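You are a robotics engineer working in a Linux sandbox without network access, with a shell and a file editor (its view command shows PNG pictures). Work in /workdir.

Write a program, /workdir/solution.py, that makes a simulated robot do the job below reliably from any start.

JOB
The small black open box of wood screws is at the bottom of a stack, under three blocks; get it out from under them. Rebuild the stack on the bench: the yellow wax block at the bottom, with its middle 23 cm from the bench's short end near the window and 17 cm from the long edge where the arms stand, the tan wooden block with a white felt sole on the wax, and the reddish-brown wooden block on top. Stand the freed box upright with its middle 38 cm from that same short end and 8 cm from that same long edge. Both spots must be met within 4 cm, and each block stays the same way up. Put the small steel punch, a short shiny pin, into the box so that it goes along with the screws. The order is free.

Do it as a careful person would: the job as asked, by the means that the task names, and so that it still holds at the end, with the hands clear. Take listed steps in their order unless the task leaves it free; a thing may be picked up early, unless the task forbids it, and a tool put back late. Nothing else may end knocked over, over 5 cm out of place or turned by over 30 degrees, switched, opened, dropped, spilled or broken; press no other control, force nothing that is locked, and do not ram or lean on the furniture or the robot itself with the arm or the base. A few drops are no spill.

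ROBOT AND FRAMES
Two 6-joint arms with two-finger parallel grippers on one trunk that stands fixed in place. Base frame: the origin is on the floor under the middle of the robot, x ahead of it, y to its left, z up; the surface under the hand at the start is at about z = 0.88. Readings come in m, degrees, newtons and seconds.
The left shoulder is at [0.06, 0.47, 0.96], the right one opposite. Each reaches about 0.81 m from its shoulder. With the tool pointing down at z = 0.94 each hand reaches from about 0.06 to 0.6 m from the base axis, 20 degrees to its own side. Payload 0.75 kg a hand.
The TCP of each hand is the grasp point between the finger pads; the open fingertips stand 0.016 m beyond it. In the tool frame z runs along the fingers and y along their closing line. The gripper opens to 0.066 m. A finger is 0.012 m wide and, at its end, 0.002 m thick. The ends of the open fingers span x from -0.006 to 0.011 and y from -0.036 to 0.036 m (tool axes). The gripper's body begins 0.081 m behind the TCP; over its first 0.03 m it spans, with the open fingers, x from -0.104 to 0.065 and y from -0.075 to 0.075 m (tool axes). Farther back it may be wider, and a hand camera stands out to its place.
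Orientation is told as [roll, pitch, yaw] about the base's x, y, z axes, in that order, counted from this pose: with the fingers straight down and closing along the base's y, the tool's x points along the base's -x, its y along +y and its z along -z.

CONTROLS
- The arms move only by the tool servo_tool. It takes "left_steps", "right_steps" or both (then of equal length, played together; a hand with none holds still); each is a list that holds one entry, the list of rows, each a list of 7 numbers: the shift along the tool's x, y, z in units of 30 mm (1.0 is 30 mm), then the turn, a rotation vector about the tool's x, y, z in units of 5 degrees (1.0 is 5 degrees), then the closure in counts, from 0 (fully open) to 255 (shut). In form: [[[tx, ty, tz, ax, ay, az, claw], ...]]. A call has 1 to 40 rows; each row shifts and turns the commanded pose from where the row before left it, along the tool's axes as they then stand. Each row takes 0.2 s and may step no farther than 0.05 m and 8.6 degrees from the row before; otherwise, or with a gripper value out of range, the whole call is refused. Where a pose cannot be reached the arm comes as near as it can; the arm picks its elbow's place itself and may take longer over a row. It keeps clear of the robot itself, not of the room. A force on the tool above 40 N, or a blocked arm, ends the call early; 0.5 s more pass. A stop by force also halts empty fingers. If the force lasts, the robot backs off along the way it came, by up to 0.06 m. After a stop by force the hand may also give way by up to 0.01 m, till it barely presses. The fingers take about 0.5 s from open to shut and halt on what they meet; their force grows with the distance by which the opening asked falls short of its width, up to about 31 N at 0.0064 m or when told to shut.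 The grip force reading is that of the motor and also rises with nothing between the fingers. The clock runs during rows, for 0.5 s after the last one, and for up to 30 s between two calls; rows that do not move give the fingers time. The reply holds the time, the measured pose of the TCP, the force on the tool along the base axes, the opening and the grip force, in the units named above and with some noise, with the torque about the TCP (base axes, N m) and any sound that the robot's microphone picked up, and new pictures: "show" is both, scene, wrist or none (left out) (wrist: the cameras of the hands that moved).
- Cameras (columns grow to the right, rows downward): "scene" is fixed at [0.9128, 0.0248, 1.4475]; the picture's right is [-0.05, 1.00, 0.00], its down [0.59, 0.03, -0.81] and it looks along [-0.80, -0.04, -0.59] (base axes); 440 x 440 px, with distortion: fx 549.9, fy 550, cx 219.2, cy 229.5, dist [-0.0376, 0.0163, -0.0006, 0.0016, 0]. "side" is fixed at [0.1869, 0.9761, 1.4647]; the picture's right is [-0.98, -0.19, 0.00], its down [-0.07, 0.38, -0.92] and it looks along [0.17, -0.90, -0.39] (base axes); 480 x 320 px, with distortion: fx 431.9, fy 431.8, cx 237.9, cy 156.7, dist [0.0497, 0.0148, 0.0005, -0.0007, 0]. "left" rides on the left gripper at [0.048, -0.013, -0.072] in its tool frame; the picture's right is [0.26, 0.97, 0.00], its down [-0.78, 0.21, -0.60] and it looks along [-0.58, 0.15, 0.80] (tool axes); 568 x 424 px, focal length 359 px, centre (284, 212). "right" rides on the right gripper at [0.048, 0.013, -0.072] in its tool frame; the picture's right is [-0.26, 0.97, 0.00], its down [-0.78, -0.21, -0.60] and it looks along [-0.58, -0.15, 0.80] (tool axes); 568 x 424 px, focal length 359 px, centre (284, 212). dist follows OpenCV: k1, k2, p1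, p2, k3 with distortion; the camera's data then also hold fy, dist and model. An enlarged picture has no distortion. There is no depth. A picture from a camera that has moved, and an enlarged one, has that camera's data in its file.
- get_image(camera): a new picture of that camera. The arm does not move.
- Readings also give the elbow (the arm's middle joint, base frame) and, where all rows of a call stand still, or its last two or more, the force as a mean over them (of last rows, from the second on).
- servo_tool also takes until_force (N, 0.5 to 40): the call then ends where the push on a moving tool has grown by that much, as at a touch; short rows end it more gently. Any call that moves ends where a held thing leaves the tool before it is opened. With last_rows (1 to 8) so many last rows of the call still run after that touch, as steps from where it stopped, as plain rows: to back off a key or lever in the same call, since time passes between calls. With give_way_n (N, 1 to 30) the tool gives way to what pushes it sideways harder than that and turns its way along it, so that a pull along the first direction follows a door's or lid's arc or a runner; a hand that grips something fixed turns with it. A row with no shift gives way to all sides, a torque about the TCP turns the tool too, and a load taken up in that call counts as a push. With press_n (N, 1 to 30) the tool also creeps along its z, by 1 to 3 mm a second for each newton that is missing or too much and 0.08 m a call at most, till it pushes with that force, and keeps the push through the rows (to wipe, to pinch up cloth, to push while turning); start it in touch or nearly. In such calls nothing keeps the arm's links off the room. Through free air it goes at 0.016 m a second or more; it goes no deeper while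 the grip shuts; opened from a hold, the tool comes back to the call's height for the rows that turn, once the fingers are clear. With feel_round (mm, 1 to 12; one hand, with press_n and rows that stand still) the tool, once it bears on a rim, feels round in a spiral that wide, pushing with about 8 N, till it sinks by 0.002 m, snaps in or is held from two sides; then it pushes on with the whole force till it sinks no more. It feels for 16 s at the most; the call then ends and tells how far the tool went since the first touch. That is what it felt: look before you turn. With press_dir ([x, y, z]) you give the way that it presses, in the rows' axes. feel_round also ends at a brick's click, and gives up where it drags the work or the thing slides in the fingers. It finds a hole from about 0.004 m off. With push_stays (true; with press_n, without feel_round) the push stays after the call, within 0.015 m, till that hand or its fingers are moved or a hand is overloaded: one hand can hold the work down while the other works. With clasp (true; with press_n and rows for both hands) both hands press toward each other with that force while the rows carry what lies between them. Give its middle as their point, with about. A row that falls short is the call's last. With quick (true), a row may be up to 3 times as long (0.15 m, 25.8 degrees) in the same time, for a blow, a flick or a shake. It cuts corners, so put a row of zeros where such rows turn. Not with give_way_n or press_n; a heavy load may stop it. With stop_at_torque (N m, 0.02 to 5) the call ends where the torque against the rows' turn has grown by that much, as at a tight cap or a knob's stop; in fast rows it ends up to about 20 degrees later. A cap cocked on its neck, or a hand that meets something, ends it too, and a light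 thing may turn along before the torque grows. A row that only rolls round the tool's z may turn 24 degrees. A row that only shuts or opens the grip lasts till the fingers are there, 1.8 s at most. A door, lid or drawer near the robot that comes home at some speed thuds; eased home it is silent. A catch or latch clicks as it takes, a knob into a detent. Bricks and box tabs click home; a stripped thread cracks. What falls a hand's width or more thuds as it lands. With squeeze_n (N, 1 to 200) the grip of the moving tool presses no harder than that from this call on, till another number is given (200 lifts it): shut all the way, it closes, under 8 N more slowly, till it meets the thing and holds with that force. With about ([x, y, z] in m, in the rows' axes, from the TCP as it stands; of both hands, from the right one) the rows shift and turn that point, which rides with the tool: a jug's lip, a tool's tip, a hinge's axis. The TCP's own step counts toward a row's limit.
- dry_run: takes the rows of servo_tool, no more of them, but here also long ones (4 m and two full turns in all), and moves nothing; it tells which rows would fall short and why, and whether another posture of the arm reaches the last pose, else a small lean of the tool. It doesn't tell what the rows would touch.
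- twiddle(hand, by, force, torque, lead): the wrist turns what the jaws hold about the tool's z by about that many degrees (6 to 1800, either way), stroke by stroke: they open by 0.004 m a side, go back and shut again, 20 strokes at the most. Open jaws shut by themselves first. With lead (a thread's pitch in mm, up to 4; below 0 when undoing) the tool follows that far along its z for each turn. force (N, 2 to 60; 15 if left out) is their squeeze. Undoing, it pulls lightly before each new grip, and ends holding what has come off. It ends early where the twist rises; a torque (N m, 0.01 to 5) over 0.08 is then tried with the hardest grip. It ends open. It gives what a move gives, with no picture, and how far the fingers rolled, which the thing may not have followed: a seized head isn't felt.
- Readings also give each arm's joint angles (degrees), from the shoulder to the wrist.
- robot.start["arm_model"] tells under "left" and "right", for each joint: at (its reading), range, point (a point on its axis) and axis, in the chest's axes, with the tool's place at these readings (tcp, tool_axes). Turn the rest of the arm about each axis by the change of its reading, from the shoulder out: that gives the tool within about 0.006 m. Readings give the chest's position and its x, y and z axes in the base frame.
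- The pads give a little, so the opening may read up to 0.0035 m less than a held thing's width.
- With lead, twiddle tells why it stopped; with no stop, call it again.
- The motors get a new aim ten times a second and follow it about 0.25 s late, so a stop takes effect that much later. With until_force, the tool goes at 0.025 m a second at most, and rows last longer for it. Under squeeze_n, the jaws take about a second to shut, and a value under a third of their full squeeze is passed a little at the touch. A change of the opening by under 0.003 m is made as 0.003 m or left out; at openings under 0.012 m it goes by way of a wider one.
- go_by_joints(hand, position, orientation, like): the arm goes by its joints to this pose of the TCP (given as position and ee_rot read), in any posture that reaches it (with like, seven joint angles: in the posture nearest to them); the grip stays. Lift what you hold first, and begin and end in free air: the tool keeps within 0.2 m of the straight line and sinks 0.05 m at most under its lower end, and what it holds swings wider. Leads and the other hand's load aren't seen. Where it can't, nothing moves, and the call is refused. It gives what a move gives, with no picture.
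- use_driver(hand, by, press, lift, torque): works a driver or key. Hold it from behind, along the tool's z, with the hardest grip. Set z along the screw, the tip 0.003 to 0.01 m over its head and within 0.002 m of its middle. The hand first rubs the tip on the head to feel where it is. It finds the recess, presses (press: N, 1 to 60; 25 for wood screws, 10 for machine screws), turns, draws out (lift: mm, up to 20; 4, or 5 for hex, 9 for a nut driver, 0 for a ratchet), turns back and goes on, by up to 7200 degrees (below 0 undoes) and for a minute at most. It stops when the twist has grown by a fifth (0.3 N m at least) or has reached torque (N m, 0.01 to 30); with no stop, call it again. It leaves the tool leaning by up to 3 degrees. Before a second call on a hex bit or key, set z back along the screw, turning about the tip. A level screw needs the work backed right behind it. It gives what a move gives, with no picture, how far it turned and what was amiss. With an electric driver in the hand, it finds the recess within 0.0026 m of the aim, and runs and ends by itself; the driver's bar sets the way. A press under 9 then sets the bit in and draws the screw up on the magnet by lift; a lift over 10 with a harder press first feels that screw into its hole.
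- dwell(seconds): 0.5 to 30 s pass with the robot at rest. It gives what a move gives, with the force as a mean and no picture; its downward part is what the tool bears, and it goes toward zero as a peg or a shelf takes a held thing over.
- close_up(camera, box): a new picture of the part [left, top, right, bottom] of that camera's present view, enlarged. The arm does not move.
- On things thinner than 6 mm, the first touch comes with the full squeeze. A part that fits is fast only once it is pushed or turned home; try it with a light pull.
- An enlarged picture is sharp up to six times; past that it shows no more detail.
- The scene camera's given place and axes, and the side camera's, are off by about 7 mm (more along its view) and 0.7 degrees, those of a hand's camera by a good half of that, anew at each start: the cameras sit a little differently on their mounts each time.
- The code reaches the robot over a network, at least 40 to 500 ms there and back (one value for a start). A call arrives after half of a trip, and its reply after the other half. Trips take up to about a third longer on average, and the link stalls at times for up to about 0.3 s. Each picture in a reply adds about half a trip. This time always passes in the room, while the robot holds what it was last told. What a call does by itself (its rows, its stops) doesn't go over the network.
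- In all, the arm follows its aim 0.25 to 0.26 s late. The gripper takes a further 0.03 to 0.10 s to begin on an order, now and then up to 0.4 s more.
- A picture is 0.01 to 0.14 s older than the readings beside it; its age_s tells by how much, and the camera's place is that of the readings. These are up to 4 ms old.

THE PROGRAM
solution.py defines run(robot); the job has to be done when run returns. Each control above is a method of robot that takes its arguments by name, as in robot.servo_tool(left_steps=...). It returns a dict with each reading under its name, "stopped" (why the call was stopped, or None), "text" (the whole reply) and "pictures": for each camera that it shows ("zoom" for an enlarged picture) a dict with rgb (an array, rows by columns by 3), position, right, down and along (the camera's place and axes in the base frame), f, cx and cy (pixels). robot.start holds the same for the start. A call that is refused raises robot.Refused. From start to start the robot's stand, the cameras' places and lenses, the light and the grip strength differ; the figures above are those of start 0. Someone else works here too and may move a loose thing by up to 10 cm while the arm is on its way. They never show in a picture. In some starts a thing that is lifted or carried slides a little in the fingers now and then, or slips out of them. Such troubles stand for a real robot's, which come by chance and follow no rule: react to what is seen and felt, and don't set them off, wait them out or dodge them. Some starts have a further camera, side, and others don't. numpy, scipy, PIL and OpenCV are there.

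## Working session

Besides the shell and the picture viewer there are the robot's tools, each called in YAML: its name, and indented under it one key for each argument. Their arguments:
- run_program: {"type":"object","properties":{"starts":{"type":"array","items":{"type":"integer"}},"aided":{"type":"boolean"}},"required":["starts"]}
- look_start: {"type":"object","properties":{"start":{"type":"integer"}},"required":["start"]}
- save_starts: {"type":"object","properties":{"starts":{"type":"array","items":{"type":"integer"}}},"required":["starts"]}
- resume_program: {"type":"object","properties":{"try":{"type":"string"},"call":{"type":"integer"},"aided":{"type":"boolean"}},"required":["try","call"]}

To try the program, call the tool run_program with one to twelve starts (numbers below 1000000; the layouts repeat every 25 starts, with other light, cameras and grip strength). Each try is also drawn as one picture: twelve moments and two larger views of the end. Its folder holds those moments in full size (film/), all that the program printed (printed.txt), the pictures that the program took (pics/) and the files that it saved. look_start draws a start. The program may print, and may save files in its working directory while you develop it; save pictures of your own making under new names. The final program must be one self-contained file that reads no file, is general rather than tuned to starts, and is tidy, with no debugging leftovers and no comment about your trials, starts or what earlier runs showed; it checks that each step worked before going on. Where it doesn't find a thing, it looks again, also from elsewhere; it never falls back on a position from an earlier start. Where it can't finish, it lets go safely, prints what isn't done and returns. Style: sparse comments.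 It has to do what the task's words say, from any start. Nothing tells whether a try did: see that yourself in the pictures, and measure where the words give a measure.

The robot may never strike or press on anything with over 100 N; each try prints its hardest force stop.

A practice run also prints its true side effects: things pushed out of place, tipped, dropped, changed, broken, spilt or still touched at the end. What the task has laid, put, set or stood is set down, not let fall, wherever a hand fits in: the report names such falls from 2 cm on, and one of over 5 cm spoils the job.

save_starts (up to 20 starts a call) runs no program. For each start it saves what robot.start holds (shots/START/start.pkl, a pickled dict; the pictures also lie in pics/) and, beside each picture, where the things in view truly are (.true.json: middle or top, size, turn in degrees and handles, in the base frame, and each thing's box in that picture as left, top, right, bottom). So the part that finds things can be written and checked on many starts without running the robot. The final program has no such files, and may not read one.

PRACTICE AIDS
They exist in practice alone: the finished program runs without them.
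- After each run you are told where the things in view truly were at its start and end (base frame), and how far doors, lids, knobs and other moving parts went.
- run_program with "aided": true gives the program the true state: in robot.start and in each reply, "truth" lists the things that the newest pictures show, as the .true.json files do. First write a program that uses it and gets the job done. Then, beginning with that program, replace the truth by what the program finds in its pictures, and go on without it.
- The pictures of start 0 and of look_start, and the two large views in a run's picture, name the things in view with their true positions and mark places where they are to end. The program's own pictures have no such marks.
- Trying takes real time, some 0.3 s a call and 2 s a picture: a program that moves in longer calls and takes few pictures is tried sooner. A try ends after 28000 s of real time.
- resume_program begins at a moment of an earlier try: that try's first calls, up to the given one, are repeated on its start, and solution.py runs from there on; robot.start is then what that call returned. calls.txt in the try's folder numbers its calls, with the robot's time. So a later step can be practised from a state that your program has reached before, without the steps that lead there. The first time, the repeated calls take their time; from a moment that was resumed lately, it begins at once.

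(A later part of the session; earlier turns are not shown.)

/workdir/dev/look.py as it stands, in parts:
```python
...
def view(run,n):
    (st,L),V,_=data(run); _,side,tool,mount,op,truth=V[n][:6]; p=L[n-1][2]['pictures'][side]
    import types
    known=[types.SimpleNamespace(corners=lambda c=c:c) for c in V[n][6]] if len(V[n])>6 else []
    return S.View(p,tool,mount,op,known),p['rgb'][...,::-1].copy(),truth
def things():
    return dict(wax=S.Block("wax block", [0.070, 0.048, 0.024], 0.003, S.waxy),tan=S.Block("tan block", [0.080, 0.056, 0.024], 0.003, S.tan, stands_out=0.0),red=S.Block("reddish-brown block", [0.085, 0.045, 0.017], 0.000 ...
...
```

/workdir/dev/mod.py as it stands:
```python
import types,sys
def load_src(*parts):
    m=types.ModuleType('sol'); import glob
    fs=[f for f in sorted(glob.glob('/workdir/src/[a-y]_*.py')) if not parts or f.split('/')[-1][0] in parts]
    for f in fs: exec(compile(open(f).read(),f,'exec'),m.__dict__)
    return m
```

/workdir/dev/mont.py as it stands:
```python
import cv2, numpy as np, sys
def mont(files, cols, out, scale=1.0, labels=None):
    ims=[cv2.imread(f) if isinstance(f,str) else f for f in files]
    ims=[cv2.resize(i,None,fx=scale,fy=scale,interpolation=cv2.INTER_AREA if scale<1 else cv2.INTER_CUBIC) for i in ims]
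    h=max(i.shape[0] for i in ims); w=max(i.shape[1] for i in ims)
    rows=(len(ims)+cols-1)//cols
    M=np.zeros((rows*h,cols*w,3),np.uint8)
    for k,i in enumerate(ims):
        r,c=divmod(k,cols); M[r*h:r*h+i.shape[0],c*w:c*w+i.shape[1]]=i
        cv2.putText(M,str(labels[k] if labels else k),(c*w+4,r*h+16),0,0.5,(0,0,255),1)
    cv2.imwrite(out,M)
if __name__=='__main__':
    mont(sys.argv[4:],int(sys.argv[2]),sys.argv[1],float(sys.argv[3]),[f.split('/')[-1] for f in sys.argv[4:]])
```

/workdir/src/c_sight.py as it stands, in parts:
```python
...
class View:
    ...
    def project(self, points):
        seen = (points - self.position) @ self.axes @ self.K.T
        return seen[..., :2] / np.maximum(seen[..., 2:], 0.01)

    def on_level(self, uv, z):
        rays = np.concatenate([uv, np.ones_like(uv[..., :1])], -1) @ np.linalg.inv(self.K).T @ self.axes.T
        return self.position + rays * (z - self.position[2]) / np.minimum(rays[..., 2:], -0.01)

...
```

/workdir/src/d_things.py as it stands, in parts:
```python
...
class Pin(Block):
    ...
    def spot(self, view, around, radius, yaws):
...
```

```bash
cd /workdir && cat src/e_hand.py && sed -n 1,260p src/f_job.py
```

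```text
class Hand(Arm):
    """An arm with its camera, in the room's coordinates: its readings put right by what it has seen."""

    def __init__(self, robot, side, heading, lean):
        super().__init__(robot, side)
        self.watching = leaning(heading, lean)
        self.twist, self.shift = np.eye(3), np.zeros(3)
        picture = robot.start["pictures"][side]
        axes = np.array([picture["right"], picture["down"], picture["along"]]).T
        self.told_mount = (self.R.T @ (picture["position"] - self.p), self.R.T @ axes)
        self.mount, self.mount_fit = measure_mount(picture, self.told_mount, self.opening)
        self.load, self.bare_lag = None, self.lag

    @property
    def at(self):
        return self.p + self.shift

    @property
    def axes(self):
        return self.twist @ self.R

    def as_read(self, p, R):
        return p - self.shift, self.twist.T @ R

    def look(self, things):
        picture = self.robot.get_image(camera=self.side)["pictures"][self.side]
        if self.mount_fit < 0.7 and self.opening > 0.06:
            self.mount, self.mount_fit = max((self.mount, self.mount_fit), measure_mount(
                picture, self.told_mount, self.opening), key=lambda measured: measured[1])
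        return View(picture, (self.at, self.axes), self.mount, self.opening, things)

    def stretch(self, p, R):
        return np.linalg.norm(self.to_wrist(*self.as_read(p, R)))

    def reaches(self, p, R):
        return self.stretch(p, R) < self.REACH - 0.002 and self.allows(self.posture(*self.as_read(p, R)), 5)

    def glides(self, poses):
        """Whether the arm gets through these poses without running into a joint's end."""
        q = self.q
        for pose in poses:
            q = self.inverse(*self.as_read(*pose), q)
            if not self.allows(q, 1):
                return False
        return True

    def in_reach(self, p, R, back=None):
        """The place itself, or else the nearest one within reach that lies back from it."""
        back = unit((self.shoulder - p) * [1, 1, 0]) if back is None else back
        return next((p + d * back for d in np.arange(0, 0.4, 0.001) if self.stretch(p + d * back, R) < self.REACH), p)

    def go(self, poses, step=0.02, learn=True):
        ends = [(self.p, self.R)] + [self.as_read(*pose) for pose in poses]
        return self.follow([pose for a, b in zip(ends, ends[1:]) for pose in line(a, b, step)], learn)

    def settle(self, p, R, within=0.0015):
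        for _ in range(3):
            if np.linalg.norm(self.at - p) < within and angle(self.axes.T @ R) < 2:
                break
            if not self.go([(p, R)], 0.01):
                return False
        return True

    def swing(self, p, R):
        p, R = self.as_read(p, R)
        orientation = Rotation.from_matrix(R @ DOWNWARD.T).as_euler("xyz", degrees=True)
        reply = self.robot.go_by_joints(hand=self.side, position=list(p), orientation=list(orientation),
                                        like=list(np.insert(self.posture(p, R), 2, 0.0)))
        self.read(reply)
        self.aim = (self.p, self.R) if reply["stopped"] else (p, R)
        return not reply["stopped"]

    def touch_down(self, p, R, beyond=0.02):
        """Lowers the hand through p till it stalls, then takes the push off; tells whether it met something."""
        for height in np.arange(min(self.at[2] - p[2] - 0.004, 0.006), -beyond, -0.004):
            before = self.at[2]
            if not self.go([(p + height * UP, R)], 0.006, learn=False):
                return True
            if self.at[2] - p[2] - height > 0.007 and before - self.at[2] < 0.0015:
                self.go([(self.at, self.axes)], learn=False)
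                return True
        return False

    def outline(self, opening):
        """Points all over the underside of the fingers, the gripper's body and the camera, in the tool frame."""
        fingers = [[x, y, 0.016 - depth] for depth in np.linspace(0, 0.072, 13)
                   for x in (-0.006 - 0.3 * depth, 0.011 + 0.3 * depth) for y in (0, 0.003 + 0.44 * depth)]
        body = [[x, y, -0.081] for x in np.linspace(-0.104, 0.065, 8) for y in np.linspace(-0.075, 0.075, 7)]
        camera = [[x, y, z] for x, z in ((0.035, -0.06), (0.065, -0.055)) for y in (-0.035, 0, 0.035)]
        return np.vstack([*both_fingers(np.array(fingers), opening), body, camera])

    def grasp(self, thing, width, squeeze):
        """Shuts the fingers on a thing; tells whether they stopped at about its width."""
        self.fingers(0, squeeze_n=squeeze)
        if width[0] < self.opening < width[1]:
            self.load, self.bare_lag = thing, self.lag
            self.note_load()
        return self.load is not None

    def note_load(self):
        self.hold = (self.axes.T @ (self.load.centre - self.at), self.axes.T @ self.load.axes, self.opening)

    def holds(self):
        """Whether the load is still in the fingers; its place follows the hand."""
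        self.load.centre, self.load.axes = self.at + self.axes @ self.hold[0], self.axes @ self.hold[1]
        return self.opening > max(0.001, self.hold[2] - 0.008)

    def release(self, width):
        self.fingers(width)
        if self.load:
            self.lag = self.bare_lag
        self.load = None


class Job:
    def __init__(self, robot):
        self.right, self.left = Hand(robot, "right", 90, 37), Hand(robot, "left", -10, 33)
        self.wax = Block("wax block", [0.070, 0.048, 0.024], 0.003, waxy)
        self.tan = Block("tan block", [0.080, 0.056, 0.024], 0.003, tan, stands_out=0.0)
        self.red = Block("reddish-brown block", [0.085, 0.045, 0.017], 0.0005, reddish, trust=0.25)
        self.box = Box("box", [0.112, 0.072, 0.052], rim=[0.097, 0.058])
        self.punch = Pin("punch", [0.053, 0.013, 0.010])
        self.pile = [self.wax, self.tan, self.red, self.box]
        self.things = self.pile + [self.punch]
        self.working = None
        self.corner, self.bench_yaw = None, 0.0

    # Moving

    def placed_things(self, *but):
        return [thing for thing in self.things if thing.centre is not None and thing not in but]

    def headroom(self, points, margin, *but):
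        """How far the points are above the things under them."""
        room = np.inf
        for thing in self.placed_things(*but):
            half = thing.size[:2] / 2 if thing.seen else thing.size[0] / 2
            over = np.all(abs((points - thing.centre) @ rot_z(thing.yaw))[:, :2] < half + margin, axis=1)
            room = min(room, np.min(points[over, 2] - thing.top, initial=np.inf))
        return room

    def travel(self, hand, p, R):
        """Takes the hand to a pose, more slowly after a stop; tells whether its load came along."""
        self.use(hand)
        for attempt in range(5):
            arrived = self.move_over(hand, hand.in_reach(p, R), R, 0.02 / (1 + attempt))
            if hand.load and not hand.holds():
                return False
            if arrived:
                return True
        raise Trouble(f"the {hand.side} arm is held up on its way")

    def move_over(self, hand, p, R, step):
        """Moves the hand and its load just high enough over whatever stands in the way."""
        points = hand.outline(hand.opening)
        if hand.load:
            points = np.vstack([points, hand.hold[0] + hand.load.underside() @ hand.hold[1].T])
        way = [(hand.at, hand.axes)] + line((hand.at, hand.axes), (p, R), 0.015)
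        if not hand.glides([(hand.in_reach(at, axes), axes) for at, axes in way[1:]]):
            high = max([1.05] + [thing.top + 0.11 for thing in self.placed_things(hand.load)])
            raised = hand.in_reach(np.r_[hand.at[:2], max(high, hand.at[2])], hand.axes)
            above = hand.in_reach(np.r_[p[:2], max(high, p[2])], R)
            return hand.go([(raised, hand.axes)], step) and hand.swing(above, R) and hand.go([(p, R)], step)
        heights = []
        for at, axes in way:
            world = at + points @ axes.T
            room = min(self.headroom(world, 0.015, hand.load), world[:, 2].min() - BENCH_TOP)
            heights.append(at[2] + max(0.0, 0.014 - room))
        heights = np.minimum(np.maximum.accumulate(heights), np.maximum.accumulate(heights[::-1])[::-1])
        poses = [(hand.in_reach(np.r_[at[:2], z], axes), axes) for (at, axes), z in zip(way, heights)]
        if apart(hand.at, p) < 0.015 and angle(hand.axes.T @ R) < 8:
            poses = []
        return hand.go(poses[int(heights[0] <= hand.at[2]):] + [(p, R)], step)

    def hover(self, hand, p, R):
        if self.travel(hand, p, R):
            hand.settle(p, R, 0.003)
        return hand.holds()

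    def rise(self, hand, by):
        back = np.cross(hand.axes[:, 1], UP)
        return hand.go([(hand.in_reach(hand.at + by * UP, hand.axes, unit(back)), hand.axes)], 0.01)

    def use(self, hand):
        if hand is not self.working:
            self.park(self.left if hand is self.right else self.right)
            self.working = hand

    def park(self, hand):
        rest = np.array([0.29, 0.6 * hand.shoulder[1], 1.11])
        if np.linalg.norm(hand.at - rest) > 0.04:
            self.working = hand
            self.travel(hand, rest, hand.axes if hand.at[2] > 1.1 else hand.watching)

    def hand_for(self, place):
        return self.right if self.right.stretch(place, self.right.watching) < Arm.REACH + 0.01 else self.left

    # Seeing

    def look(self, hand):
        return hand.look(self.placed_things(self.punch))

    def track(self, hand, thing, view=None):
        """Looks for a thing close to where it should be, and notes where it is."""
        expected = thing.seen and not view
        view = view or self.look(hand)
        if thing is self.punch:
            return self.spot_punch(view, thing.centre, 0.035, thing.yaw + np.arange(-24, 25, 3))
        turns = np.arange(-12, 13, 4) if thing.seen else np.arange(-90, 90, 5)
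        tops = thing.top + np.arange(-0.015, 0.016, 0.005)
        found = thing.best_fit(view, thing.guesses(view, thing.centre, 0.03, tops, thing.yaw + turns, 4), expected)
        if found:
            centre, axes = found
            tilt = np.cross(axes[:, 2], UP)
            if thing is not hand.load and np.linalg.norm(tilt) < 0.13:
                turn = rod(tilt * thing.trust * ramp(np.linalg.norm(centre - view.position), 0.26, 0.18))
                hand.twist = turn @ hand.twist
                centre, axes = hand.at + turn @ (centre - hand.at), rot_z(bearing(axes[:, 0]))
            thing.centre, thing.axes, thing.seen = centre, axes, True
            if thing is not hand.load:
                self.note_pile(thing)
        return bool(found)

    def note_pile(self, top):
        """Takes the things not yet seen to lie under the one on top of them."""
        below = self.pile[self.pile.index(top):]
        for upper, lower in zip(below, below[1:]):
            centre = upper.centre - UP * (upper.size[2] + lower.size[2]) / 2
            if lower.seen or lower.centre is not None and np.linalg.norm(lower.centre - centre) > 0.025:
                break
            lower.centre = centre

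    def spot_punch(self, view, around, radius, yaws):
        level = np.r_[around[:2], BENCH_TOP + self.punch.size[2] / 2]
        score, centre, axes = self.punch.spot(view, level, radius, yaws)
        if score > 0.45:
            self.punch.centre, self.punch.axes, self.punch.seen = centre, axes, True
        return score > 0.45

    def scan(self, hand, thing, view, tops):
        """Looks for a thing all over the picture."""
        around = view.on_level(view.K[:2, 2] - [0, 40], BENCH_TOP)
        if thing is self.punch:
            return self.spot_punch(view, around, 0.18, np.arange(0, 180, 6))
        tops = [top + d for top in tops for d in (-0.01, 0, 0.01)]
        before = thing.centre, thing.axes, thing.seen
        for _, thing.centre, thing.axes in thing.guesses(view, around, 0.17, tops, np.arange(0, 180, 6), 3):
            thing.seen = True
            if self.track(hand, thing, view):
                return True
        thing.centre, thing.axes, thing.seen = before
        return False

    def views_round(self, place, height):
        """Pictures from above the bench, taken ever farther from a place."""
        spots = [np.array([x, y, height]) for x in (0.34, 0.43, 0.50) for y in np.arange(-0.24, 0.25, 0.1)]
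        for spot in sorted(spots, key=lambda spot: apart(spot, place)):
            hand = self.right if spot[1] < 0.0 else self.left
            self.travel(hand, spot, hand.watching)
            yield hand, self.look(hand)

    def search(self, thing):
        last = thing.centre if thing.centre is not None else self.box.centre
        others = self.placed_things(thing, self.punch)
        tops = {round(top + thing.size[2], 2) for top in [BENCH_TOP] + [other.top for other in others]}
        height = max([1.04] + [other.top + 0.08 for other in others])
        return any(self.scan(hand, thing, view, tops) for hand, view in self.views_round(last, height))

    def inspect(self, thing, hand=None):
        """Looks at a thing from straight above, and searches for it if it isn't there."""
        for _ in range(3):
            if thing.centre is not None:
                eye = hand or self.hand_for(thing.centre)
                over = np.r_[thing.centre[:2], thing.top + 0.062] - 0.02 * np.cross(UP, eye.watching[:, 1])
                points = over + eye.outline(FULL_OPEN) @ eye.watching.T
                self.travel(eye, over + max(0.0, 0.03 - self.headroom(points, 0.02)) * UP, eye.watching)
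                if self.track(eye, thing):
                    return
            if not self.search(thing):
                raise Trouble(f"the {thing.name} can't be found")
        raise Trouble(f"the {thing.name} can't be made out from close by")

    def find_pile(self):
        for hand, view in self.views_round(np.array([0.43, -0.03]), 1.1):
            for k, thing in enumerate(self.pile[:3]):
                if self.scan(hand, thing, view, [BENCH_TOP + sum(lower.size[2] for lower in self.pile[k:])]):
                    return self.inspect(thing)
        raise Trouble("the stack can't be found")

    def find_corner(self):
        """Finds the bench's corner from high up, measures it from close by, and its long edge farther along."""
        hand, yaws = self.right, np.arange(-15, 15.1, 1.5)
        for x, y in ((0.32, -0.3), (0.27, -0.4), (0.38, -0.4), (0.3, -0.2), (0.32, -0.52)):
            self.travel(hand, np.array([x, y, 1.1]), hand.watching)
            score, corner, yaw = find_border(self.look(hand), np.array([x, y, BENCH_TOP]), 0.2, yaws, True)
            if score < 0.7:
                continue
            self.travel(hand, corner + [0.02, 0.0, 0.1], hand.watching)
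            score, corner, yaw = find_border(self.look(hand), corner, 0.035, yaws, True)
            if score < 0.7:
                continue
            along = corner + rot_z(yaw) @ [0, 0.3, 0]
            self.travel(hand, along + [0.02, 0.0, 0.1], hand.watching)
            score, along, _ = find_border(self.look(hand), along, 0.045, yaws, False)
            if score > 0.7:
                self.corner, self.bench_yaw = corner, bearing(along - corner) - 90
                return
        raise Trouble("the bench's corner can't be found")

    def spot(self, measures):
        return self.corner + rot_z(self.bench_yaw) @ [*measures, 0]

    # Taking hold

    def choose(self, thing, options, opening):
        """The cheapest of the (cost, hand, place, axes) that is within reach and clear of the other things."""
        def cost(option):
            hand, p, R = option[1:]
            return option[0] + 600 * max(0.0, hand.stretch(p, R) - 0.56) + angle(hand.watching.T @ R) / 10
        for _, hand, p, R in sorted(options, key=cost):
            if hand.stretch(p, R) < hand.REACH:
                points = p + hand.outline(opening) @ R.T
                if self.headroom(points, 0.004, thing) > -0.003 and hand.reaches(p, R):
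                    return hand, p, R
        return None

    def align(self, hand, thing, grip, height, within):
        """Brings the hand by sight to that height over its grip, which is told in the thing's axes."""
        def goal():
            p, R = thing.centre + thing.axes @ grip[0] + height * UP, thing.axes @ grip[1]
            return hand.in_reach(p, R, unit(np.cross(R[:, 1], UP))), R

        for attempt in range(4):
            if attempt == 0 and height > 0:
                self.travel(hand, *goal())
            elif attempt == 0:
                hand.go([goal()], 0.008)
            if attempt == 0 and hand.at[2] - goal()[0][2] > 0.011 and height == 0:
                return False
            if attempt or height > 0:
                hand.settle(*goal(), within=min(within))
            if not self.track(hand, thing):
                return False
            p, R = goal()
            miss = abs((hand.at - p) @ rot_z(bearing(R[:, 1]) + 90)) / within
            if miss.max() < 1 and angle(hand.axes.T @ R) < 3.5:
                return True
        return miss.max() < 2

    def back_off(self, hand, width=FULL_OPEN):
        hand.release(width)
        self.rise(hand, 0.07)
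        if width < FULL_OPEN:
            hand.fingers(FULL_OPEN)

    # The stack

    def take_block(self, block):
        tips = block.size[2] / 4
        options = []
        for turn in (0, 180, 8, -8, 172, 188):
            for lean in (35, 37, 39, 41, 28, 20, 10):
                R = block.axes @ leaning(turn, lean)
                p = block.centre + block.axes @ (rot_z(turn) @ [-0.008 * np.sin(np.radians(lean)), 0,
                                                                0.0165 + tips - block.size[2] / 2])
                options.append((abs(lean - 35) + 3 * abs(wrapped(turn, 180)), self.right, p, R))
        chosen = self.choose(block, options, FULL_OPEN)
        if not chosen:
            raise Trouble(f"the {block.name} lies where it can't be gripped")
        hand, p, R = chosen
        grip = (block.axes.T @ (p - block.centre), block.axes.T @ R)
        if (self.align(hand, block, grip, 0.032, [0.005, 0.002, 0.007])
```

```bash
cd /workdir && sed -n 260,500p src/f_job.py
```

```text
        if (self.align(hand, block, grip, 0.032, [0.005, 0.002, 0.007])
                and self.align(hand, block, grip, 0.0, [0.005, 0.004, 0.0025])
                and hand.grasp(block, block.size[1] + np.array([-0.005, 0.003]), 20)):
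            return hand
        self.back_off(hand)
        return None

    def lay_block(self, hand, block, foot, yaw):
        """Carries the held block till the middle of its underside is at foot, and sets it down there."""
        for _ in range(4):
            offset, axes, _ = hand.hold
            lean = np.clip(np.degrees(np.arctan2(axes[0, 2], -axes[2, 2])), 0, 42)
            options = []
            for turn in range(0, 360, 10):
                R = leaning(yaw + turn, lean)
                p = np.r_[foot[:2] - (R @ offset)[:2], foot[2] - ((offset + block.underside() @ axes.T) @ R[2]).min()]
                options.append((abs(wrapped(turn, 180)), hand, p, R))
            chosen = self.choose(block, options, hand.opening)
            if not chosen:
                raise Trouble(f"the {block.name} can't be brought to its place")
            _, p, R = chosen
            if not self.hover(hand, p + 0.016 * UP, R):
                return False
            if self.track(hand, block):
                hand.note_load()
            if apart(block.centre, foot) < 0.005:
                break
        hand.touch_down(p, R)
        return hand.holds()

    def restack(self, level, laid=False):
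        block, support = self.pile[level], self.pile[level - 1] if level else None
        for attempt in range(7):
            self.inspect(block)
            if support and (attempt or laid) and apart(block.centre, support.centre) > 0.07:
                self.restack(level - 1, laid=True)
            foot = np.r_[support.centre[:2], support.top] if support else self.spot(STACK_SPOT)
            if laid and apart(block.centre, foot) < 0.012 and abs(block.top - block.size[2] - foot[2]) < 0.012:
                return
            hand = self.take_block(block)
            if hand:
                laid = self.lay_block(hand, block, foot, support.yaw if support else self.bench_yaw + 90)
                self.back_off(hand)
        raise Trouble(f"the {block.name} won't stay in its place")

    # The box

    def carry_box(self, spot):
        box = self.box
        options = []
        for turn in (0, 180):
            for wall in (1, -1):
                for lean in (42, 36, 30, 22, 14):
                    R = box.axes @ leaning(turn, lean)
                    p = box.centre + box.axes @ (rot_z(turn) @ [-0.005, wall * 0.0345, box.size[2] / 2 - 0.008])
                    there = np.r_[p[:2] + (spot - box.centre)[:2], p[2]]
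                    for hand in (self.left, self.right):
                        lever = max(apart(p, hand.shoulder), apart(there, hand.shoulder))
                        if hand.reaches(there, R):
                            options.append((abs(lean - 42) + 1000 * lever, hand, p, R))
        chosen = self.choose(box, options, 0.03)
        if not chosen:
            raise Trouble("the box stands where it can't be gripped")
        hand, p, R = chosen
        grip = (box.axes.T @ (p - box.centre), box.axes.T @ R)
        if not self.align(hand, box, grip, 0.04, [0.008, 0.004, 0.008]):
            return
        p, R = box.centre + box.axes @ grip[0], box.axes @ grip[1]
        hand.fingers(0.03)
        hand.go([(p, R)], 0.008)
        if hand.at[2] - p[2] < 0.012 and hand.settle(p, R, 0.0025) and hand.grasp(box, (0.001, 0.009), 200):
            self.set_box_down(hand, p, np.r_[p[:2] + (spot - box.centre)[:2], p[2]], R)
            box.centre[2], box.axes = BENCH_TOP + box.size[2] / 2, rot_z(box.yaw)
        self.back_off(hand, 0.03)

    def set_box_down(self, hand, p, there, R):
        """Lifts the held box over to its place; where it is too heavy so far out, slides it nearer instead."""
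        hand.lag = hand.bare_lag + hand.BOX_SAG
        hand.settle(hand.in_reach(p + 0.016 * UP, R), R, 0.005)
        carried = hand.holds() and self.move_over(hand, there + 0.016 * UP, R, 0.007)
        if carried and hand.holds():
            hand.settle(there + 0.016 * UP, R, 0.003)
        hand.lag = hand.bare_lag
        if hand.holds() and not carried:
            here = np.r_[hand.at[:2], p[2]]
            there = here + unit(there - here) * min(0.05, apart(here, there))
            hand.go([(here, R), (there, R)], 0.007, learn=False)
        if hand.holds():
            hand.touch_down(np.r_[hand.at[:2], p[2]], R)
            hand.holds()

    def stand_box(self, spot):
        for _ in range(6):
            self.inspect(self.box, self.left)
            if apart(self.box.centre, spot) < 0.012:
                return
            self.carry_box(spot)
        raise Trouble("the box won't stay on its spot")

    def match_hands(self):
        """Has both hands look at the box, so that the left one shares the right one's measures of the bench."""
        self.inspect(self.box, self.right)
        seen = self.box.centre
        self.inspect(self.box, self.left)
        if apart(seen, self.box.centre) < 0.035:
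            difference = (seen - self.box.centre) * [1, 1, 0]
            self.left.shift = self.left.shift + difference
            self.box.centre = self.box.centre + difference

    # The punch

    def spot_beside_punch(self):
        """The box's own spot, or else the nearest one that leaves the fingers room round the punch."""
        def gap(spot):
            return (abs((self.punch.corners() - spot) @ self.box.axes) - self.box.size / 2)[:, :2].max(1).min()
        steps = sorted(([x, y] for x in (0, 0.03, 0.06) for y in np.arange(0, 0.2, 0.03)), key=np.linalg.norm)
        return max((self.spot(np.add(BOX_SPOT, step)) for step in steps), key=lambda spot: min(gap(spot), 0.05))

    def take_punch(self):
        punch, opening = self.punch, 0.022
        options = [(abs(lean - 12) + abs(wrapped(turn, 180)) + 1000 * abs(along) + 15 * (hand is self.right), hand,
                    punch.centre + punch.axes @ [along, 0, 0.012], punch.axes @ leaning(turn, lean))
                   for turn in (0, 180, 15, -15, 165, 195) for lean in (12, 2, 22, 32)
                   for along in (0, 0.012, -0.012) for hand in (self.left, self.right)]
        chosen = self.choose(punch, options, opening)
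        if not chosen:
            self.stand_box(self.spot_beside_punch())
            return None
        hand, p, R = chosen
        grip = (punch.axes.T @ (p - punch.centre), punch.axes.T @ R)
        clear = max(0.03, 0.01 - self.headroom(p + hand.outline(FULL_OPEN) @ R.T, 0.008, punch))
        if not self.align(hand, punch, grip, clear, [0.006, 0.003, 0.008]):
            return None
        hand.fingers(opening)
        hand.touch_down(punch.centre + punch.axes @ grip[0], punch.axes @ grip[1])
        if hand.grasp(punch, (0.002, 0.015), 20):
            return hand
        self.back_off(hand, opening)
        return None

    def way_into_box(self, hand):
        """The pose on the box's floor that leaves the fingers and the punch the most room."""
        box, options = self.box, []
        points = np.vstack([hand.outline(0.01), hand.hold[0] + self.punch.underside() @ hand.hold[1].T])
        for turn in (0, 180, 12, -12, 168, 192, 25, -25):
            for lean in (4, 12, 20, 28, 34):
                R = leaning(turn, lean)
                inside = points @ R.T
                inside = inside[inside[:, 2] - inside[:, 2].min() < box.size[2] - 0.006]
                low, high = inside.min(0), inside.max(0)
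                room = np.min(box.size[:2] - (high - low)[:2])
                p = box.centre + box.axes @ np.r_[-(low + high)[:2] / 2, 0.003 - box.size[2] / 2 - low[2]]
                if room > 0.006:
                    options.append((-2000 * room + angle(hand.axes.T @ box.axes @ R) / 10, hand, p, box.axes @ R))
        chosen = self.choose(box, options, 0.01)
        if not chosen:
            raise Trouble("the punch can't be brought into the box")
        return chosen[1:]

    def lay_punch(self, hand):
        """Lays the held punch on the bottom of the box, or else back where it lay; tells whether it is in."""
        rim = (self.box.size[2] + 0.014) * UP
        p, R = self.way_into_box(hand)
        taken, believed = (hand.at, hand.axes), self.box.centre
        if self.hover(hand, p + rim, R) and self.box.glimpse(self.look(hand)):
            p = p + self.box.centre - believed
            hand.settle(p + rim, R, 0.003)
            hand.go([(p + 0.02 * UP, R)], 0.008, learn=False)
            hand.touch_down(p, R)
            if hand.holds() and hand.at[2] - p[2] < 0.015:
                hand.go([(hand.at + 0.005 * UP, R)], learn=False)
                return True
        if hand.holds() and self.hover(hand, taken[0] + 0.016 * UP, taken[1]):
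            hand.touch_down(*taken)
        return False

    def fell_into_box(self):
        """Whether the punch was lost over the box and is nowhere on the bench; inside, the screws hide it."""
        over = np.all(abs((self.punch.centre - self.box.centre) @ self.box.axes)[:2] < self.box.size[:2] / 2 + 0.02)
        self.punch.centre[2] = BENCH_TOP
        return over and not self.search(self.punch)

    def stow_punch(self):
        self.inspect(self.punch, self.left)
        self.stand_box(self.spot_beside_punch())
        for _ in range(7):
            self.inspect(self.punch, self.left)
            hand = self.take_punch()
            if hand:
                laid = self.lay_punch(hand)
                self.back_off(hand, 0.012)
                if laid or self.fell_into_box():
                    self.punch.centre = None
                    return
                self.inspect(self.box, hand)
        raise Trouble("the punch won't go into the box")

    # The whole job

    def rebuild_stack(self):
        self.find_pile()
        self.find_corner()
        for level in range(3):
            self.restack(level)

    def clear_hands(self):
        hand = self.working
        if hand and hand.load:
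            hand.touch_down(hand.at, hand.axes, 0.15)
            self.back_off(hand, hand.opening + 0.01)
        if hand:
            self.park(hand)

    def attempt(self, task, *steps):
        """Takes the steps of a task; if one fails, says so and lets go of what is held."""
        try:
            for step in steps:
                step()
            return True
        except Exception as trouble:
            print(f"Not done: {task} ({trouble}).")
        if self.clear_hands not in steps:
            self.attempt("clear the hands", self.clear_hands)
        return False


def run(robot):
    job = Job(robot)
    if job.attempt("rebuild the stack, free the box and put the punch into it", job.rebuild_stack):
        job.attempt("put the punch into the box", job.match_hands, job.stow_punch)
        job.attempt("stand the box on its spot", lambda: job.stand_box(job.spot(BOX_SPOT)))
        job.attempt("keep the stack in its place", lambda: job.restack(2, laid=True))
        job.attempt("clear the hands", job.clear_hands)
```

```bash
cd /workdir && cat src/z_record.py; cat dev/look.py dev/ed.py dev/t_punch.py dev/refit.py dev/calls.py; cat mk.sh; ls runs | tail -30
```

```text
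_say = print
_TRACE = []


def _note(*a):
    _TRACE.append(" ".join(str(x) for x in a))


class _Recorder:
    def __init__(self, robot):
        self._r, self.log, self.t = robot, [], 0
        self.start, self.Refused = robot.start, robot.Refused
        self.truth = {t["name"]: t for t in robot.start.get("truth", [])}

    def __getattr__(self, name):
        f = getattr(self._r, name)

        def call(**k):
            try:
                r = f(**k)
            except self.Refused as e:
                self.log.append((name, k, {"refused": str(e)}))
                _note("   [refused]", name, e)
                raise
            self.log.append((name, k, r))
            self.t = r.get("time", self.t)
            self.truth.update({t["name"]: t for t in r.get("truth", [])})
            extra = [l for l in r.get("text", "").split("\n") if not l.startswith(("left_", "right_", "time", "chest")) and "allow a turn" not in l and not l.startswith("stops so far")]
            if name in ("servo_tool", "go_by_joints", "dwell") and (extra or r.get("stopped")):
                _note("   !![%d t=%s]" % (len(self.log), r.get("time")), r.get("stopped"), [e[:200] for e in extra])
            return r
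        return call


_NAMES = {"wax block": "beeswax block", "tan block": "waxing block", "reddish-brown block": "cherry block", "box": "box of wood screws", "punch": "centre punch"}
_mm = lambda v: "(" + " ".join("%.0f" % (1000 * x) for x in v) + ")"


def _wrap(cls, name, after=None, before=False):
    f = getattr(cls, name)

    def g(self, *a, **k):
        things = [x.name for x in a if isinstance(x, Block)][:1]
        if before:
            _note("%d t=%.0f > %s %s" % (len(REC.log), REC.t, name, *(things or [""])))
        r = f(self, *a, **k)
        if after:
            _note("%d   %s %s %s" % (len(REC.log), name, *(things or [""]), after(self, r, *a, **k)))
        return r
    setattr(cls, name, g)


def _track(job, r, hand, thing, view=None):
    t = REC.truth.get(_NAMES[thing.name])
    s = "%s %s %s yaw %.0f q %s tw %s" % (hand.side[0], "ok" if r else "FAIL", _mm(thing.centre), thing.yaw, _Q.get("q"), np.round(np.degrees(rotvec(hand.twist)), 1))
    if hand.load is thing:
        s += " tilt %.0f" % np.degrees(np.arccos(min(1, thing.axes[2, 2])))
    if t:
        s += " err %s %.0f tilt %s" % (_mm(thing.centre - t["centre"]), wrapped(thing.yaw - t["yaw"], 90), t["tilt"])
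    return s


_Q = {}
_fit, _best, _spot, _border, _look = Block.fit, Block.best_fit, Pin.spot, find_border, Hand.look
VIEWS, FITS = [], []


def _fit2(self, *a):
    r = _fit(self, *a)
    _Q["f"].append((round(float(r[3]), 2), round(float(r[2]), 2)))
    return r


def _best2(self, view, guesses, *a):
    _Q["f"] = []
    _Q["prior"] = (self.name, self.centre, self.axes, self.seen, a)
    r = _best(self, view, guesses, *a)
    FITS.append((len(REC.log), *_Q["prior"], r))
    _Q["q"] = "%.2f %s" % (guesses[0][0], max(_Q["f"], default=None))
    return r


def _spot2(self, *a):
    r = _spot(self, *a)
    _Q["q"] = "%.2f" % r[0]
    return r


def find_border(*a):
    r = _border(*a)
    _note(len(REC.log), "  border %.2f" % r[0], _mm(r[1]), r[2])
    return r


def _look2(self, things):
    v = _look(self, things)
    VIEWS.append((len(REC.log), self.side, (self.at, self.axes), self.mount, self.opening, dict(REC.truth), [t.corners() for t in things]))
    return v


Block.fit, Block.best_fit, Pin.spot, Hand.look = _fit2, _best2, _spot2, _look2
_wrap(Job, "track", _track)
_wrap(Job, "scan", lambda j, r, h, t, *a: "%s %s" % (r, _Q.get("q")))
_wrap(Job, "align", lambda j, r, h, t, g, height, w: "%s h=%.3f at %s lean %.0f" % (r, height, _mm(h.at), np.degrees(np.arccos(-h.axes[2, 2]))))
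_wrap(Hand, "grasp", lambda h, r, *a: "%s %.1f at %s" % (r, h.opening * 1000, _mm(h.at)))
_wrap(Hand, "touch_down", lambda h, r, p, *a: "%s %s open %.1f" % (r, _mm(h.at - p), h.opening * 1000))
_wrap(Hand, "swing", lambda h, r, *a: "%s %s" % (r, _mm(h.at)))
_glimpse = Box.glimpse


def _glimpse2(self, view):
    before = self.centre
    r = _glimpse(self, view)
    _note(len(REC.log), "  glimpse", r if r else "FAIL", _mm(self.centre - before))
    FITS.append((len(REC.log), "glimpse", before, self.axes, True, (), r))
    return r


Box.glimpse = _glimpse2
_wrap(Job, "match_hands", lambda j, r: _mm(j.left.shift))
for _n in ("restack", "search", "stand_box", "stow_punch", "clear_hands", "find_corner"):
    _wrap(Job, _n, before=True)
_run = run
_DROP = None


def _inject(rec, job_hands):
    """dev only: opens the fingers part way along a carry, to try the recoveries"""
    import random
    rnd = random.Random(int(rec.start["pictures"]["right"]["rgb"].sum()) + _DROP[2])
    name, part = rnd.choice(_DROP[0]), rnd.uniform(*_DROP[1])
    _say("inject", name, round(part, 2))
    play, done = Arm.play, []

    def play2(self, rows, **options):
        if not done and getattr(self, "load", None) and self.load.name.startswith(name):
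            a = np.array(rows)
            way = np.cumsum(np.linalg.norm((a[:, :3] @ self.R.T)[:, :2], axis=1)) * 0.03
            if way[-1] > 0.07:
                done.append(1)
                k = int(np.searchsorted(way, part * way[-1]))
                claw = int(255 * (1 - (self.opening + 0.012) / FULL_OPEN)) if self.opening < 0.05 else 0
                rows = [list(r) for r in rows[:k + 2]]
                for r in rows[k:]:
                    r[6] = claw
                play(self, rows + [[0] * 6 + [claw]])
                play(self, [[0] * 6 + [255]] * 3)
                self.aim = (self.p, self.R)
                _note(len(rec.log), "  dropped at", _mm(self.at), "open %.1f" % (1000 * self.opening))
                return False
        return play(self, rows, **options)
    Arm.play = play2


def run(robot):
    import pickle
    global REC
    REC = _Recorder(robot)
    if _DROP:
        _inject(REC, None)
    try:
        _run(REC)
    finally:
        fails = [l.split()[0] for l in _TRACE if "FAIL" in l]
        _say("calls %d t=%.0f fails at %s; %s" % (len(REC.log), REC.t, ",".join(fails), "; ".join(l[:70].strip() for l in _TRACE if "!!" in l or "> search" in l and "punch" not in l or "dropped" in l or "refused" in l)))
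        if REC.truth:
            REC.get_image(camera="scene")
            T = REC.truth
            c = np.array(T["assembly end"]["top"])[:2] - [0.35, 0.64]
            w, t, r, b, p = (np.array(T[n]["centre"]) for n in _NAMES.values())
            _say("wax", _mm(w[:2] - c - STACK_SPOT), "tan", _mm(t - w), "red", _mm(r - t), "box", _mm(b[:2] - c - BOX_SPOT), "punch", _mm(p - b))
            _note("true corner", _mm(c))
        open("trace.txt", "w").write("\n".join(_TRACE) + "\n")
        pickle.dump((robot.start, REC.log), open("log.pkl", "wb"))
        pickle.dump(VIEWS, open("views.pkl", "wb"))
        pickle.dump(FITS, open("fits.pkl", "wb"))
"""helpers on recorded runs of the full program"""
import pickle,glob,cv2,numpy as np
from mod import load_src
from mont import mont
S=load_src()
np.set_printoptions(precision=3,suppress=True,linewidth=190)
NAMES={"wax": "beeswax block", "tan": "waxing block", "red": "cherry block", "box": "box of wood screws", "punch": "centre punch"}
def rundir(run): return sorted(glob.glob(f'/workdir/runs/{run}')+glob.glob(f'/workdir/runs/{run}_*'))[0]
_c={}
def data(run):
    if run not in _c:
        _c.clear(); d=rundir(run); _c[run]=(pickle.load(open(d+'/log.pkl','rb')),{v[0]:v for v in pickle.load(open(d+'/views.pkl','rb'))},open(d+'/trace.txt').read().split('\n') if glob.glob(d+'/trace.txt') else open(d+'/printed.txt').read().split('\n'))
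    return _c[run]
def view(run,n):
    (st,L),V,_=data(run); _,side,tool,mount,op,truth=V[n][:6]; p=L[n-1][2]['pictures'][side]
    import types
    known=[types.SimpleNamespace(corners=lambda c=c:c) for c in V[n][6]] if len(V[n])>6 else []
    return S.View(p,tool,mount,op,known),p['rgb'][...,::-1].copy(),truth
def things():
    return dict(wax=S.Block("wax block", [0.070, 0.048, 0.024], 0.003, S.waxy),tan=S.Block("tan block", [0.080, 0.056, 0.024], 0.003, S.tan, stands_out=0.0),red=S.Block("reddish-brown block", [0.085, 0.045, 0.017], 0.0005, S.reddish, trust=0.25),box=S.Box("box", [0.112, 0.072, 0.052], rim=[0.097, 0.058]),punch=S.Pin("punch", [0.053, 0.013, 0.010]))
def draw(im,view,th,c,A,col=(0,255,0)):
    for a,b,_ in th.lines((view.position-c)@A):
        uv=view.project(c+np.array([a,b])@A.T); cv2.line(im,np.int32(uv[0]*16),np.int32(uv[1]*16),col,1,16,4)
def show(items,cols=3,sc=0.7):
    mont([view(r,n)[1] for r,n in items],cols,'/workdir/dev/o.png',sc,[f'{r} {n}' for r,n in items])
A,B,C,D,H,J,Z=('/workdir/src/'+f for f in('a_head.py','b_arm.py','c_sight.py','d_things.py','e_hand.py','f_job.py','z_record.py'))
def sub(f,a,b):
    s=open(f).read(); assert s.count(a)==1,(f,a,s.count(a)); open(f,'w').write(s.replace(a,b))
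def between(f,a,b,new):
    s=open(f).read(); i=s.index(a); j=s.index(b,i); open(f,'w').write(s[:i]+new+s[j:])
from look import *
import sys
from multiprocessing import Pool
def one(a):
    cv2.setNumThreads(1)
    run,lo=a; out=[]
    V=data(run)[1]; P=things()['punch']
    first=[int(l.split()[0]) for l in data(run)[2] if '> stow_punch' in l]
    for n in V:
        if not first or n<first[0]-6 or V[n][4]<0.06: continue
        v,im,t=view(run,n); around=v.on_level(v.K[:2,2]-[0,40],0.885)
        s,c,A=P.spot(v,around,0.18,np.arange(0,180,6))
        d=np.linalg.norm((c-t['centre punch']['centre'])[:2]) if c is not None else 1
        out.append((run,n,round(float(s),2),round(d*1000)))
    return out
if __name__=='__main__':
    runs=sorted({d.split('/')[-1] for a in sys.argv[1:] for d in glob.glob(f'/workdir/runs/{a}*')})
    R=sum(Pool(2).map(one,[(r,0) for r in runs]),[])
    print('hits',np.percentile([r[2] for r in R if r[3]<18],[0,5,25,50]),sum(r[3]<18 for r in R))
    print('false',sorted([r for r in R if r[3]>=18],key=lambda r:-r[2])[:8])
    print([r[1:] for r in R if r[0]=='021_start39' and r[1]>136])
from look import *
import sys
from multiprocessing import Pool
def one(run):
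    cv2.setNumThreads(1)
    (st,L),V,_=data(run); out=[]
    F={f[0]:f for f in pickle.load(open(rundir(run)+'/fits.pkl','rb')) if f[1]!='glimpse'}
    for n,(_,name,c,A,seen,exp,res) in F.items():
        T=things(); th=[t for t in T.values() if t.name==name][0]
        _,side,tool,mount,op,truth=V[n][:6]
        for k,t in T.items():
            if NAMES[k] in truth: t.centre,t.axes=np.array(truth[NAMES[k]]['centre']),S.rot_z(truth[NAMES[k]]['yaw'])
        th.centre,th.axes,th.seen=c,A,seen
        v=S.View(L[n-1][2]['pictures'][side],tool,mount,op,[t for k,t in T.items() if t.centre is not None and k!='punch'])
        turns=np.arange(-12,13,4) if seen else np.arange(-90,90,5)
        g=th.guesses(v,c,0.03,th.top+np.arange(-0.015,0.016,0.005),th.yaw+turns,4)
        fits=[th.fit(v,*x[1:]) for x in g if x[0]>0.35]+([th.fit(v,c,A)] if seen else [])
        b=max(fits,key=lambda f:f[3]) if fits else (c,A,0,0)
        out.append((run,n,name[:3],side[0],op<0.06,g[0][0],b[3],b[2],np.linalg.norm(b[0]-res[0])*1000 if res else -1))
    return out
if __name__=='__main__':
    runs=sorted({d.split('/')[-1] for a in sys.argv[1:] for d in glob.glob(f'/workdir/runs/{a}*') if glob.glob(d+'/fits.pkl')})
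    R=sum(Pool(2).map(one,runs),[])
    for key in sorted({r[2:5] for r in R}):
        a=np.array([r[5:] for r in R if r[2:5]==key])
        print(key,len(a),'guess',np.percentile(a[:,0],[0,5,50]).round(2),'match',np.percentile(a[:,1],[0,5,50]).round(2),'moved',np.percentile(a[:,3],[50,95,100]).round(1))
    for r in R:
        if r[6]<0.55 or r[8]>3 or r[8]<0: print(*[round(float(x),2) if isinstance(x,(float,np.floating)) else x for x in r])
from look import *
import sys
def calls(run,lo,hi):
    (st,L),V,_=data(run)
    for i in range(lo,hi+1):
        n,k,r=L[i-1]
        if n=='get_image': continue
        s='left' if 'left_steps' in k or k.get('hand')=='left' else 'right'
        rows=np.array(k[s+'_steps'][0]) if s+'_steps' in k else np.zeros((1,7))
        R=S.Rotation.from_euler('xyz',r[s+'_ee_rot'],degrees=True).as_matrix()@S.DOWNWARD
        print(i,n[:5],s[0],len(rows),'cmd',(R@rows[:,:3].sum(0)*30).round(1),'->',(np.array(r[s+'_position'])*1000).round(1),np.array(r[s+'_ee_rot']),'F',r[s+'_wrist_force'],'op %.1f'%(r[s+'_opening']*1000),'STOP' if r.get('stopped') else '')
if __name__=='__main__': calls(sys.argv[1],int(sys.argv[2]),int(sys.argv[3]))
#!/bin/sh
cd /workdir
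if [ "$1" = final ]; then cat src/[a-y]_*.py > solution.py; else cat src/[a-z]_*.py > solution.py; fi
python -m py_compile solution.py && wc -l solution.py
013_start30
014_start23
014_start30
015_start23
015_start30
016_start23
017_start23
017_start30
017_start32
018_start23
018_start30
019_start0
019_start1
019_start2
019_start3
019_start4
019_start5
020_start4
021_start35
021_start36
021_start37
021_start38
021_start39
021_start40
021_start41
021_start42
021_start43
021_start44
021_start45
021_start46
```

```bash
cd /workdir/dev && cat > x1.py <<'E'
from look import *
ims=[]
items=[('021_start41',93),('021_start37',86),('021_start39',78),('021_start42',82)]
P=things()['punch']
for r,n in items:
    v,im,t=view(r,n); around=v.on_level(v.K[:2,2]-[0,40],0.885)
    s,c,A=P.spot(v,around,0.18,np.arange(0,180,6))
    uv=v.project(np.array([c-A[:,0]*0.027,c+A[:,0]*0.027]))
    im[v.bare==0]=(im[v.bare==0]*0.7).astype(np.uint8)
    for u in uv: cv2.circle(im,np.int32(u),4,(0,255,0),1)
    ims.append(im); print(r,n,s)
mont(ims,2,'/workdir/dev/o.png',0.9,[f'{r} {n}' for r,n in items])
E
python x1.py
```

```text
021_start41 93 0.63070744
021_start37 86 0.5842068
021_start39 78 0.4753009
021_start42 82 0.47824883
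```

View /workdir/dev/o.png

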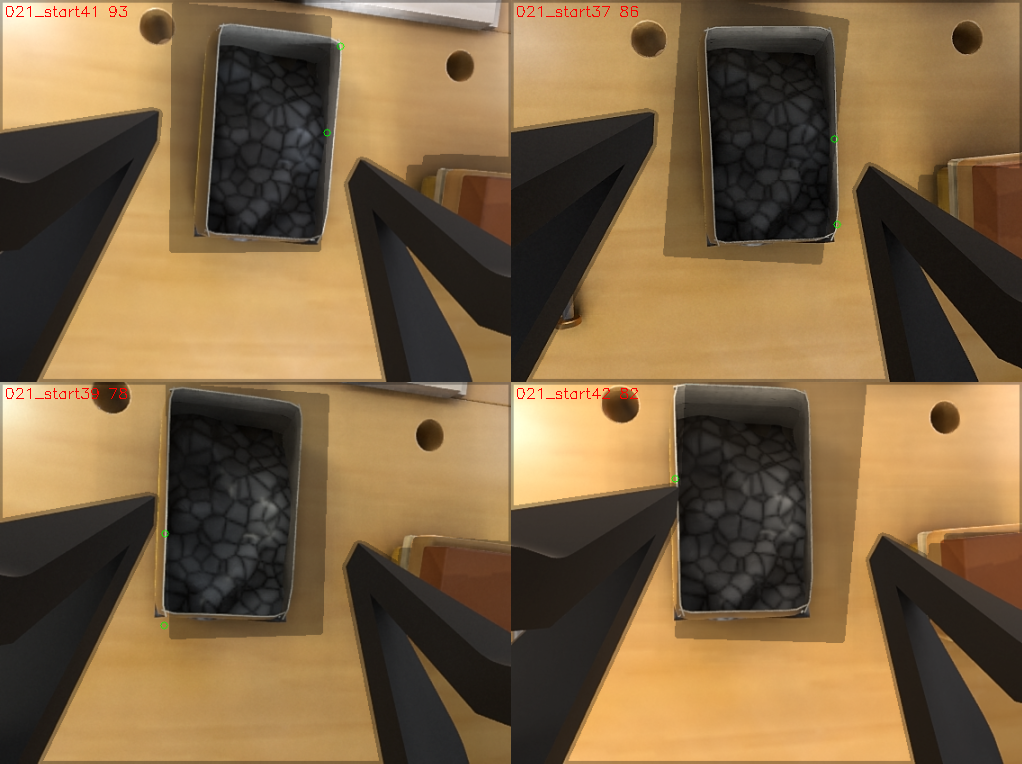

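```bash
cd /workdir && sed -n '/^class Pin/,/^def borders/p' solution.py; cat dev/slips.py; ls runs | cut -d_ -f1 | uniq -c | tr '\n' ' '; cd dev; python slips.py 0 2>&1 | tail -30
```

```text
class Pin(Block):
    """The punch, found as a short steel-grey stripe with wood all round it."""

    def __init__(self, name, size):
        super().__init__(name, size, 0.0, None)

    def spot(self, view, around, radius, yaws):
        step = 0.001
        size = int((2 * radius + 0.08) / step)
        red, _, blue = view.colour.transpose(2, 0, 1)
        woodiness = np.clip(2 * red - blue, 0, 1) * ramp(blue / red, 2, 1.3)
        layers = np.dstack([woodiness, ramp(blue, 0.45, 0.75), np.float32(view.bare)])
        within = np.hypot(*(np.indices((size, size)) - (size - 1) / 2)) * step < radius
        best = (0.0, None, None)
        for yaw in yaws:
            flat, plane = view.flatten(layers, around, yaw, size, step)
            wood, bright, free = cv2.split(cv2.blur(flat, (15, 3)))
            sides = np.minimum(shifted(wood, 9, 0), shifted(wood, -9, 0))
            stripe = np.maximum(sides - wood, 0) * bright * (cv2.erode(free, np.ones((19, 1))) > 0.9)
            thirds = np.array([shifted(stripe, 0, k) for k in (-15, 0, 15)])
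            beyond = np.maximum(shifted(stripe, 0, 33), shifted(stripe, 0, -33))
            score = within * ((thirds.min(0) + thirds.mean(0)) / 2 - 0.7 * beyond)
            row, column = np.unravel_index(score.argmax(), score.shape)
            if score.max() > best[0]:
                best = (score.max(), plane @ [column, row, 1], rot_z(yaw))
        return best


def borders(view, middle, yaw, radius):
import pickle,glob,numpy as np,collections,sys
n=0; tot=collections.Counter()
for d in sorted(glob.glob('/workdir/runs/*/log.pkl')):
    run=d.split('/')[-2]
    if run[:3]<sys.argv[1] or 'inject' in open(d.replace('log.pkl','printed.txt')).read(): continue
    try:
        st,L=pickle.load(open(d,'rb')); L[0][:3]
    except Exception as e: continue
    n+=1; last={'left':0.066,'right':0.066}; t0={}
    for i,e in enumerate(L,1):
        name,k,r=e[:3]
        if 'refused' in r: continue
        for s in last:
            if s+'_opening' not in r: continue
            o=r[s+'_opening']; rows=k.get(s+'_steps'); 
            if 'squeeze_n' in k and rows and o>0.0015: t0[s]=(r['time'],np.array(r[s+'_position'])); tot[round(o,2)]+=1
            if rows and rows[0][-1][6]==255 and 'squeeze_n' not in k and (o<last[s]-0.0015) or (r.get('stopped') and 'force' not in r['stopped'] and rows):
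                print(run,i,s,'open %.1f->%.1f'%(last[s]*1000,o*1000),'rows',len(rows[0]),'dt %.1f'%(r['time']-t0.get(s,(0,))[0]),'moved',((np.array(r[s+'_position'])-t0.get(s,(0,0))[1])*1000).round(0),(r.get('stopped') or '')[:70])
            last[s]=o
print(n,tot)
      1 003       2 004       1 005       8 006       2 007       8 008       2 009       8 010       8 011       8 012       3 013       2 014       2 015       1 016       3 017       2 018       6 019       1 020      12 021 005_start1 132 left open 2.8->0.0 rows 12 dt 6.3 moved [-45.  -2.  30.] stopped in row 4 (left hand): the held thing left the tool; the comman
006_start6 111 left open 4.7->0.0 rows 8 dt 6.4 moved [ -49. -112.   74.] stopped in row 8 (left hand): the held thing left the tool; the comman
011_start24 103 left open 2.7->0.0 rows 2 dt 4.0 moved [ 2. -1. 30.] stopped in row 2 (left hand): the held thing left the tool; the comman
021_start39 136 left open 4.7->0.0 rows 15 dt 3.2 moved [-32. -79.  65.] stopped in row 11 (left hand): the held thing left the tool; the comma
61 Counter({0.0: 105, 0.05: 60, 0.06: 58, 0.04: 58, 0.01: 10})
```

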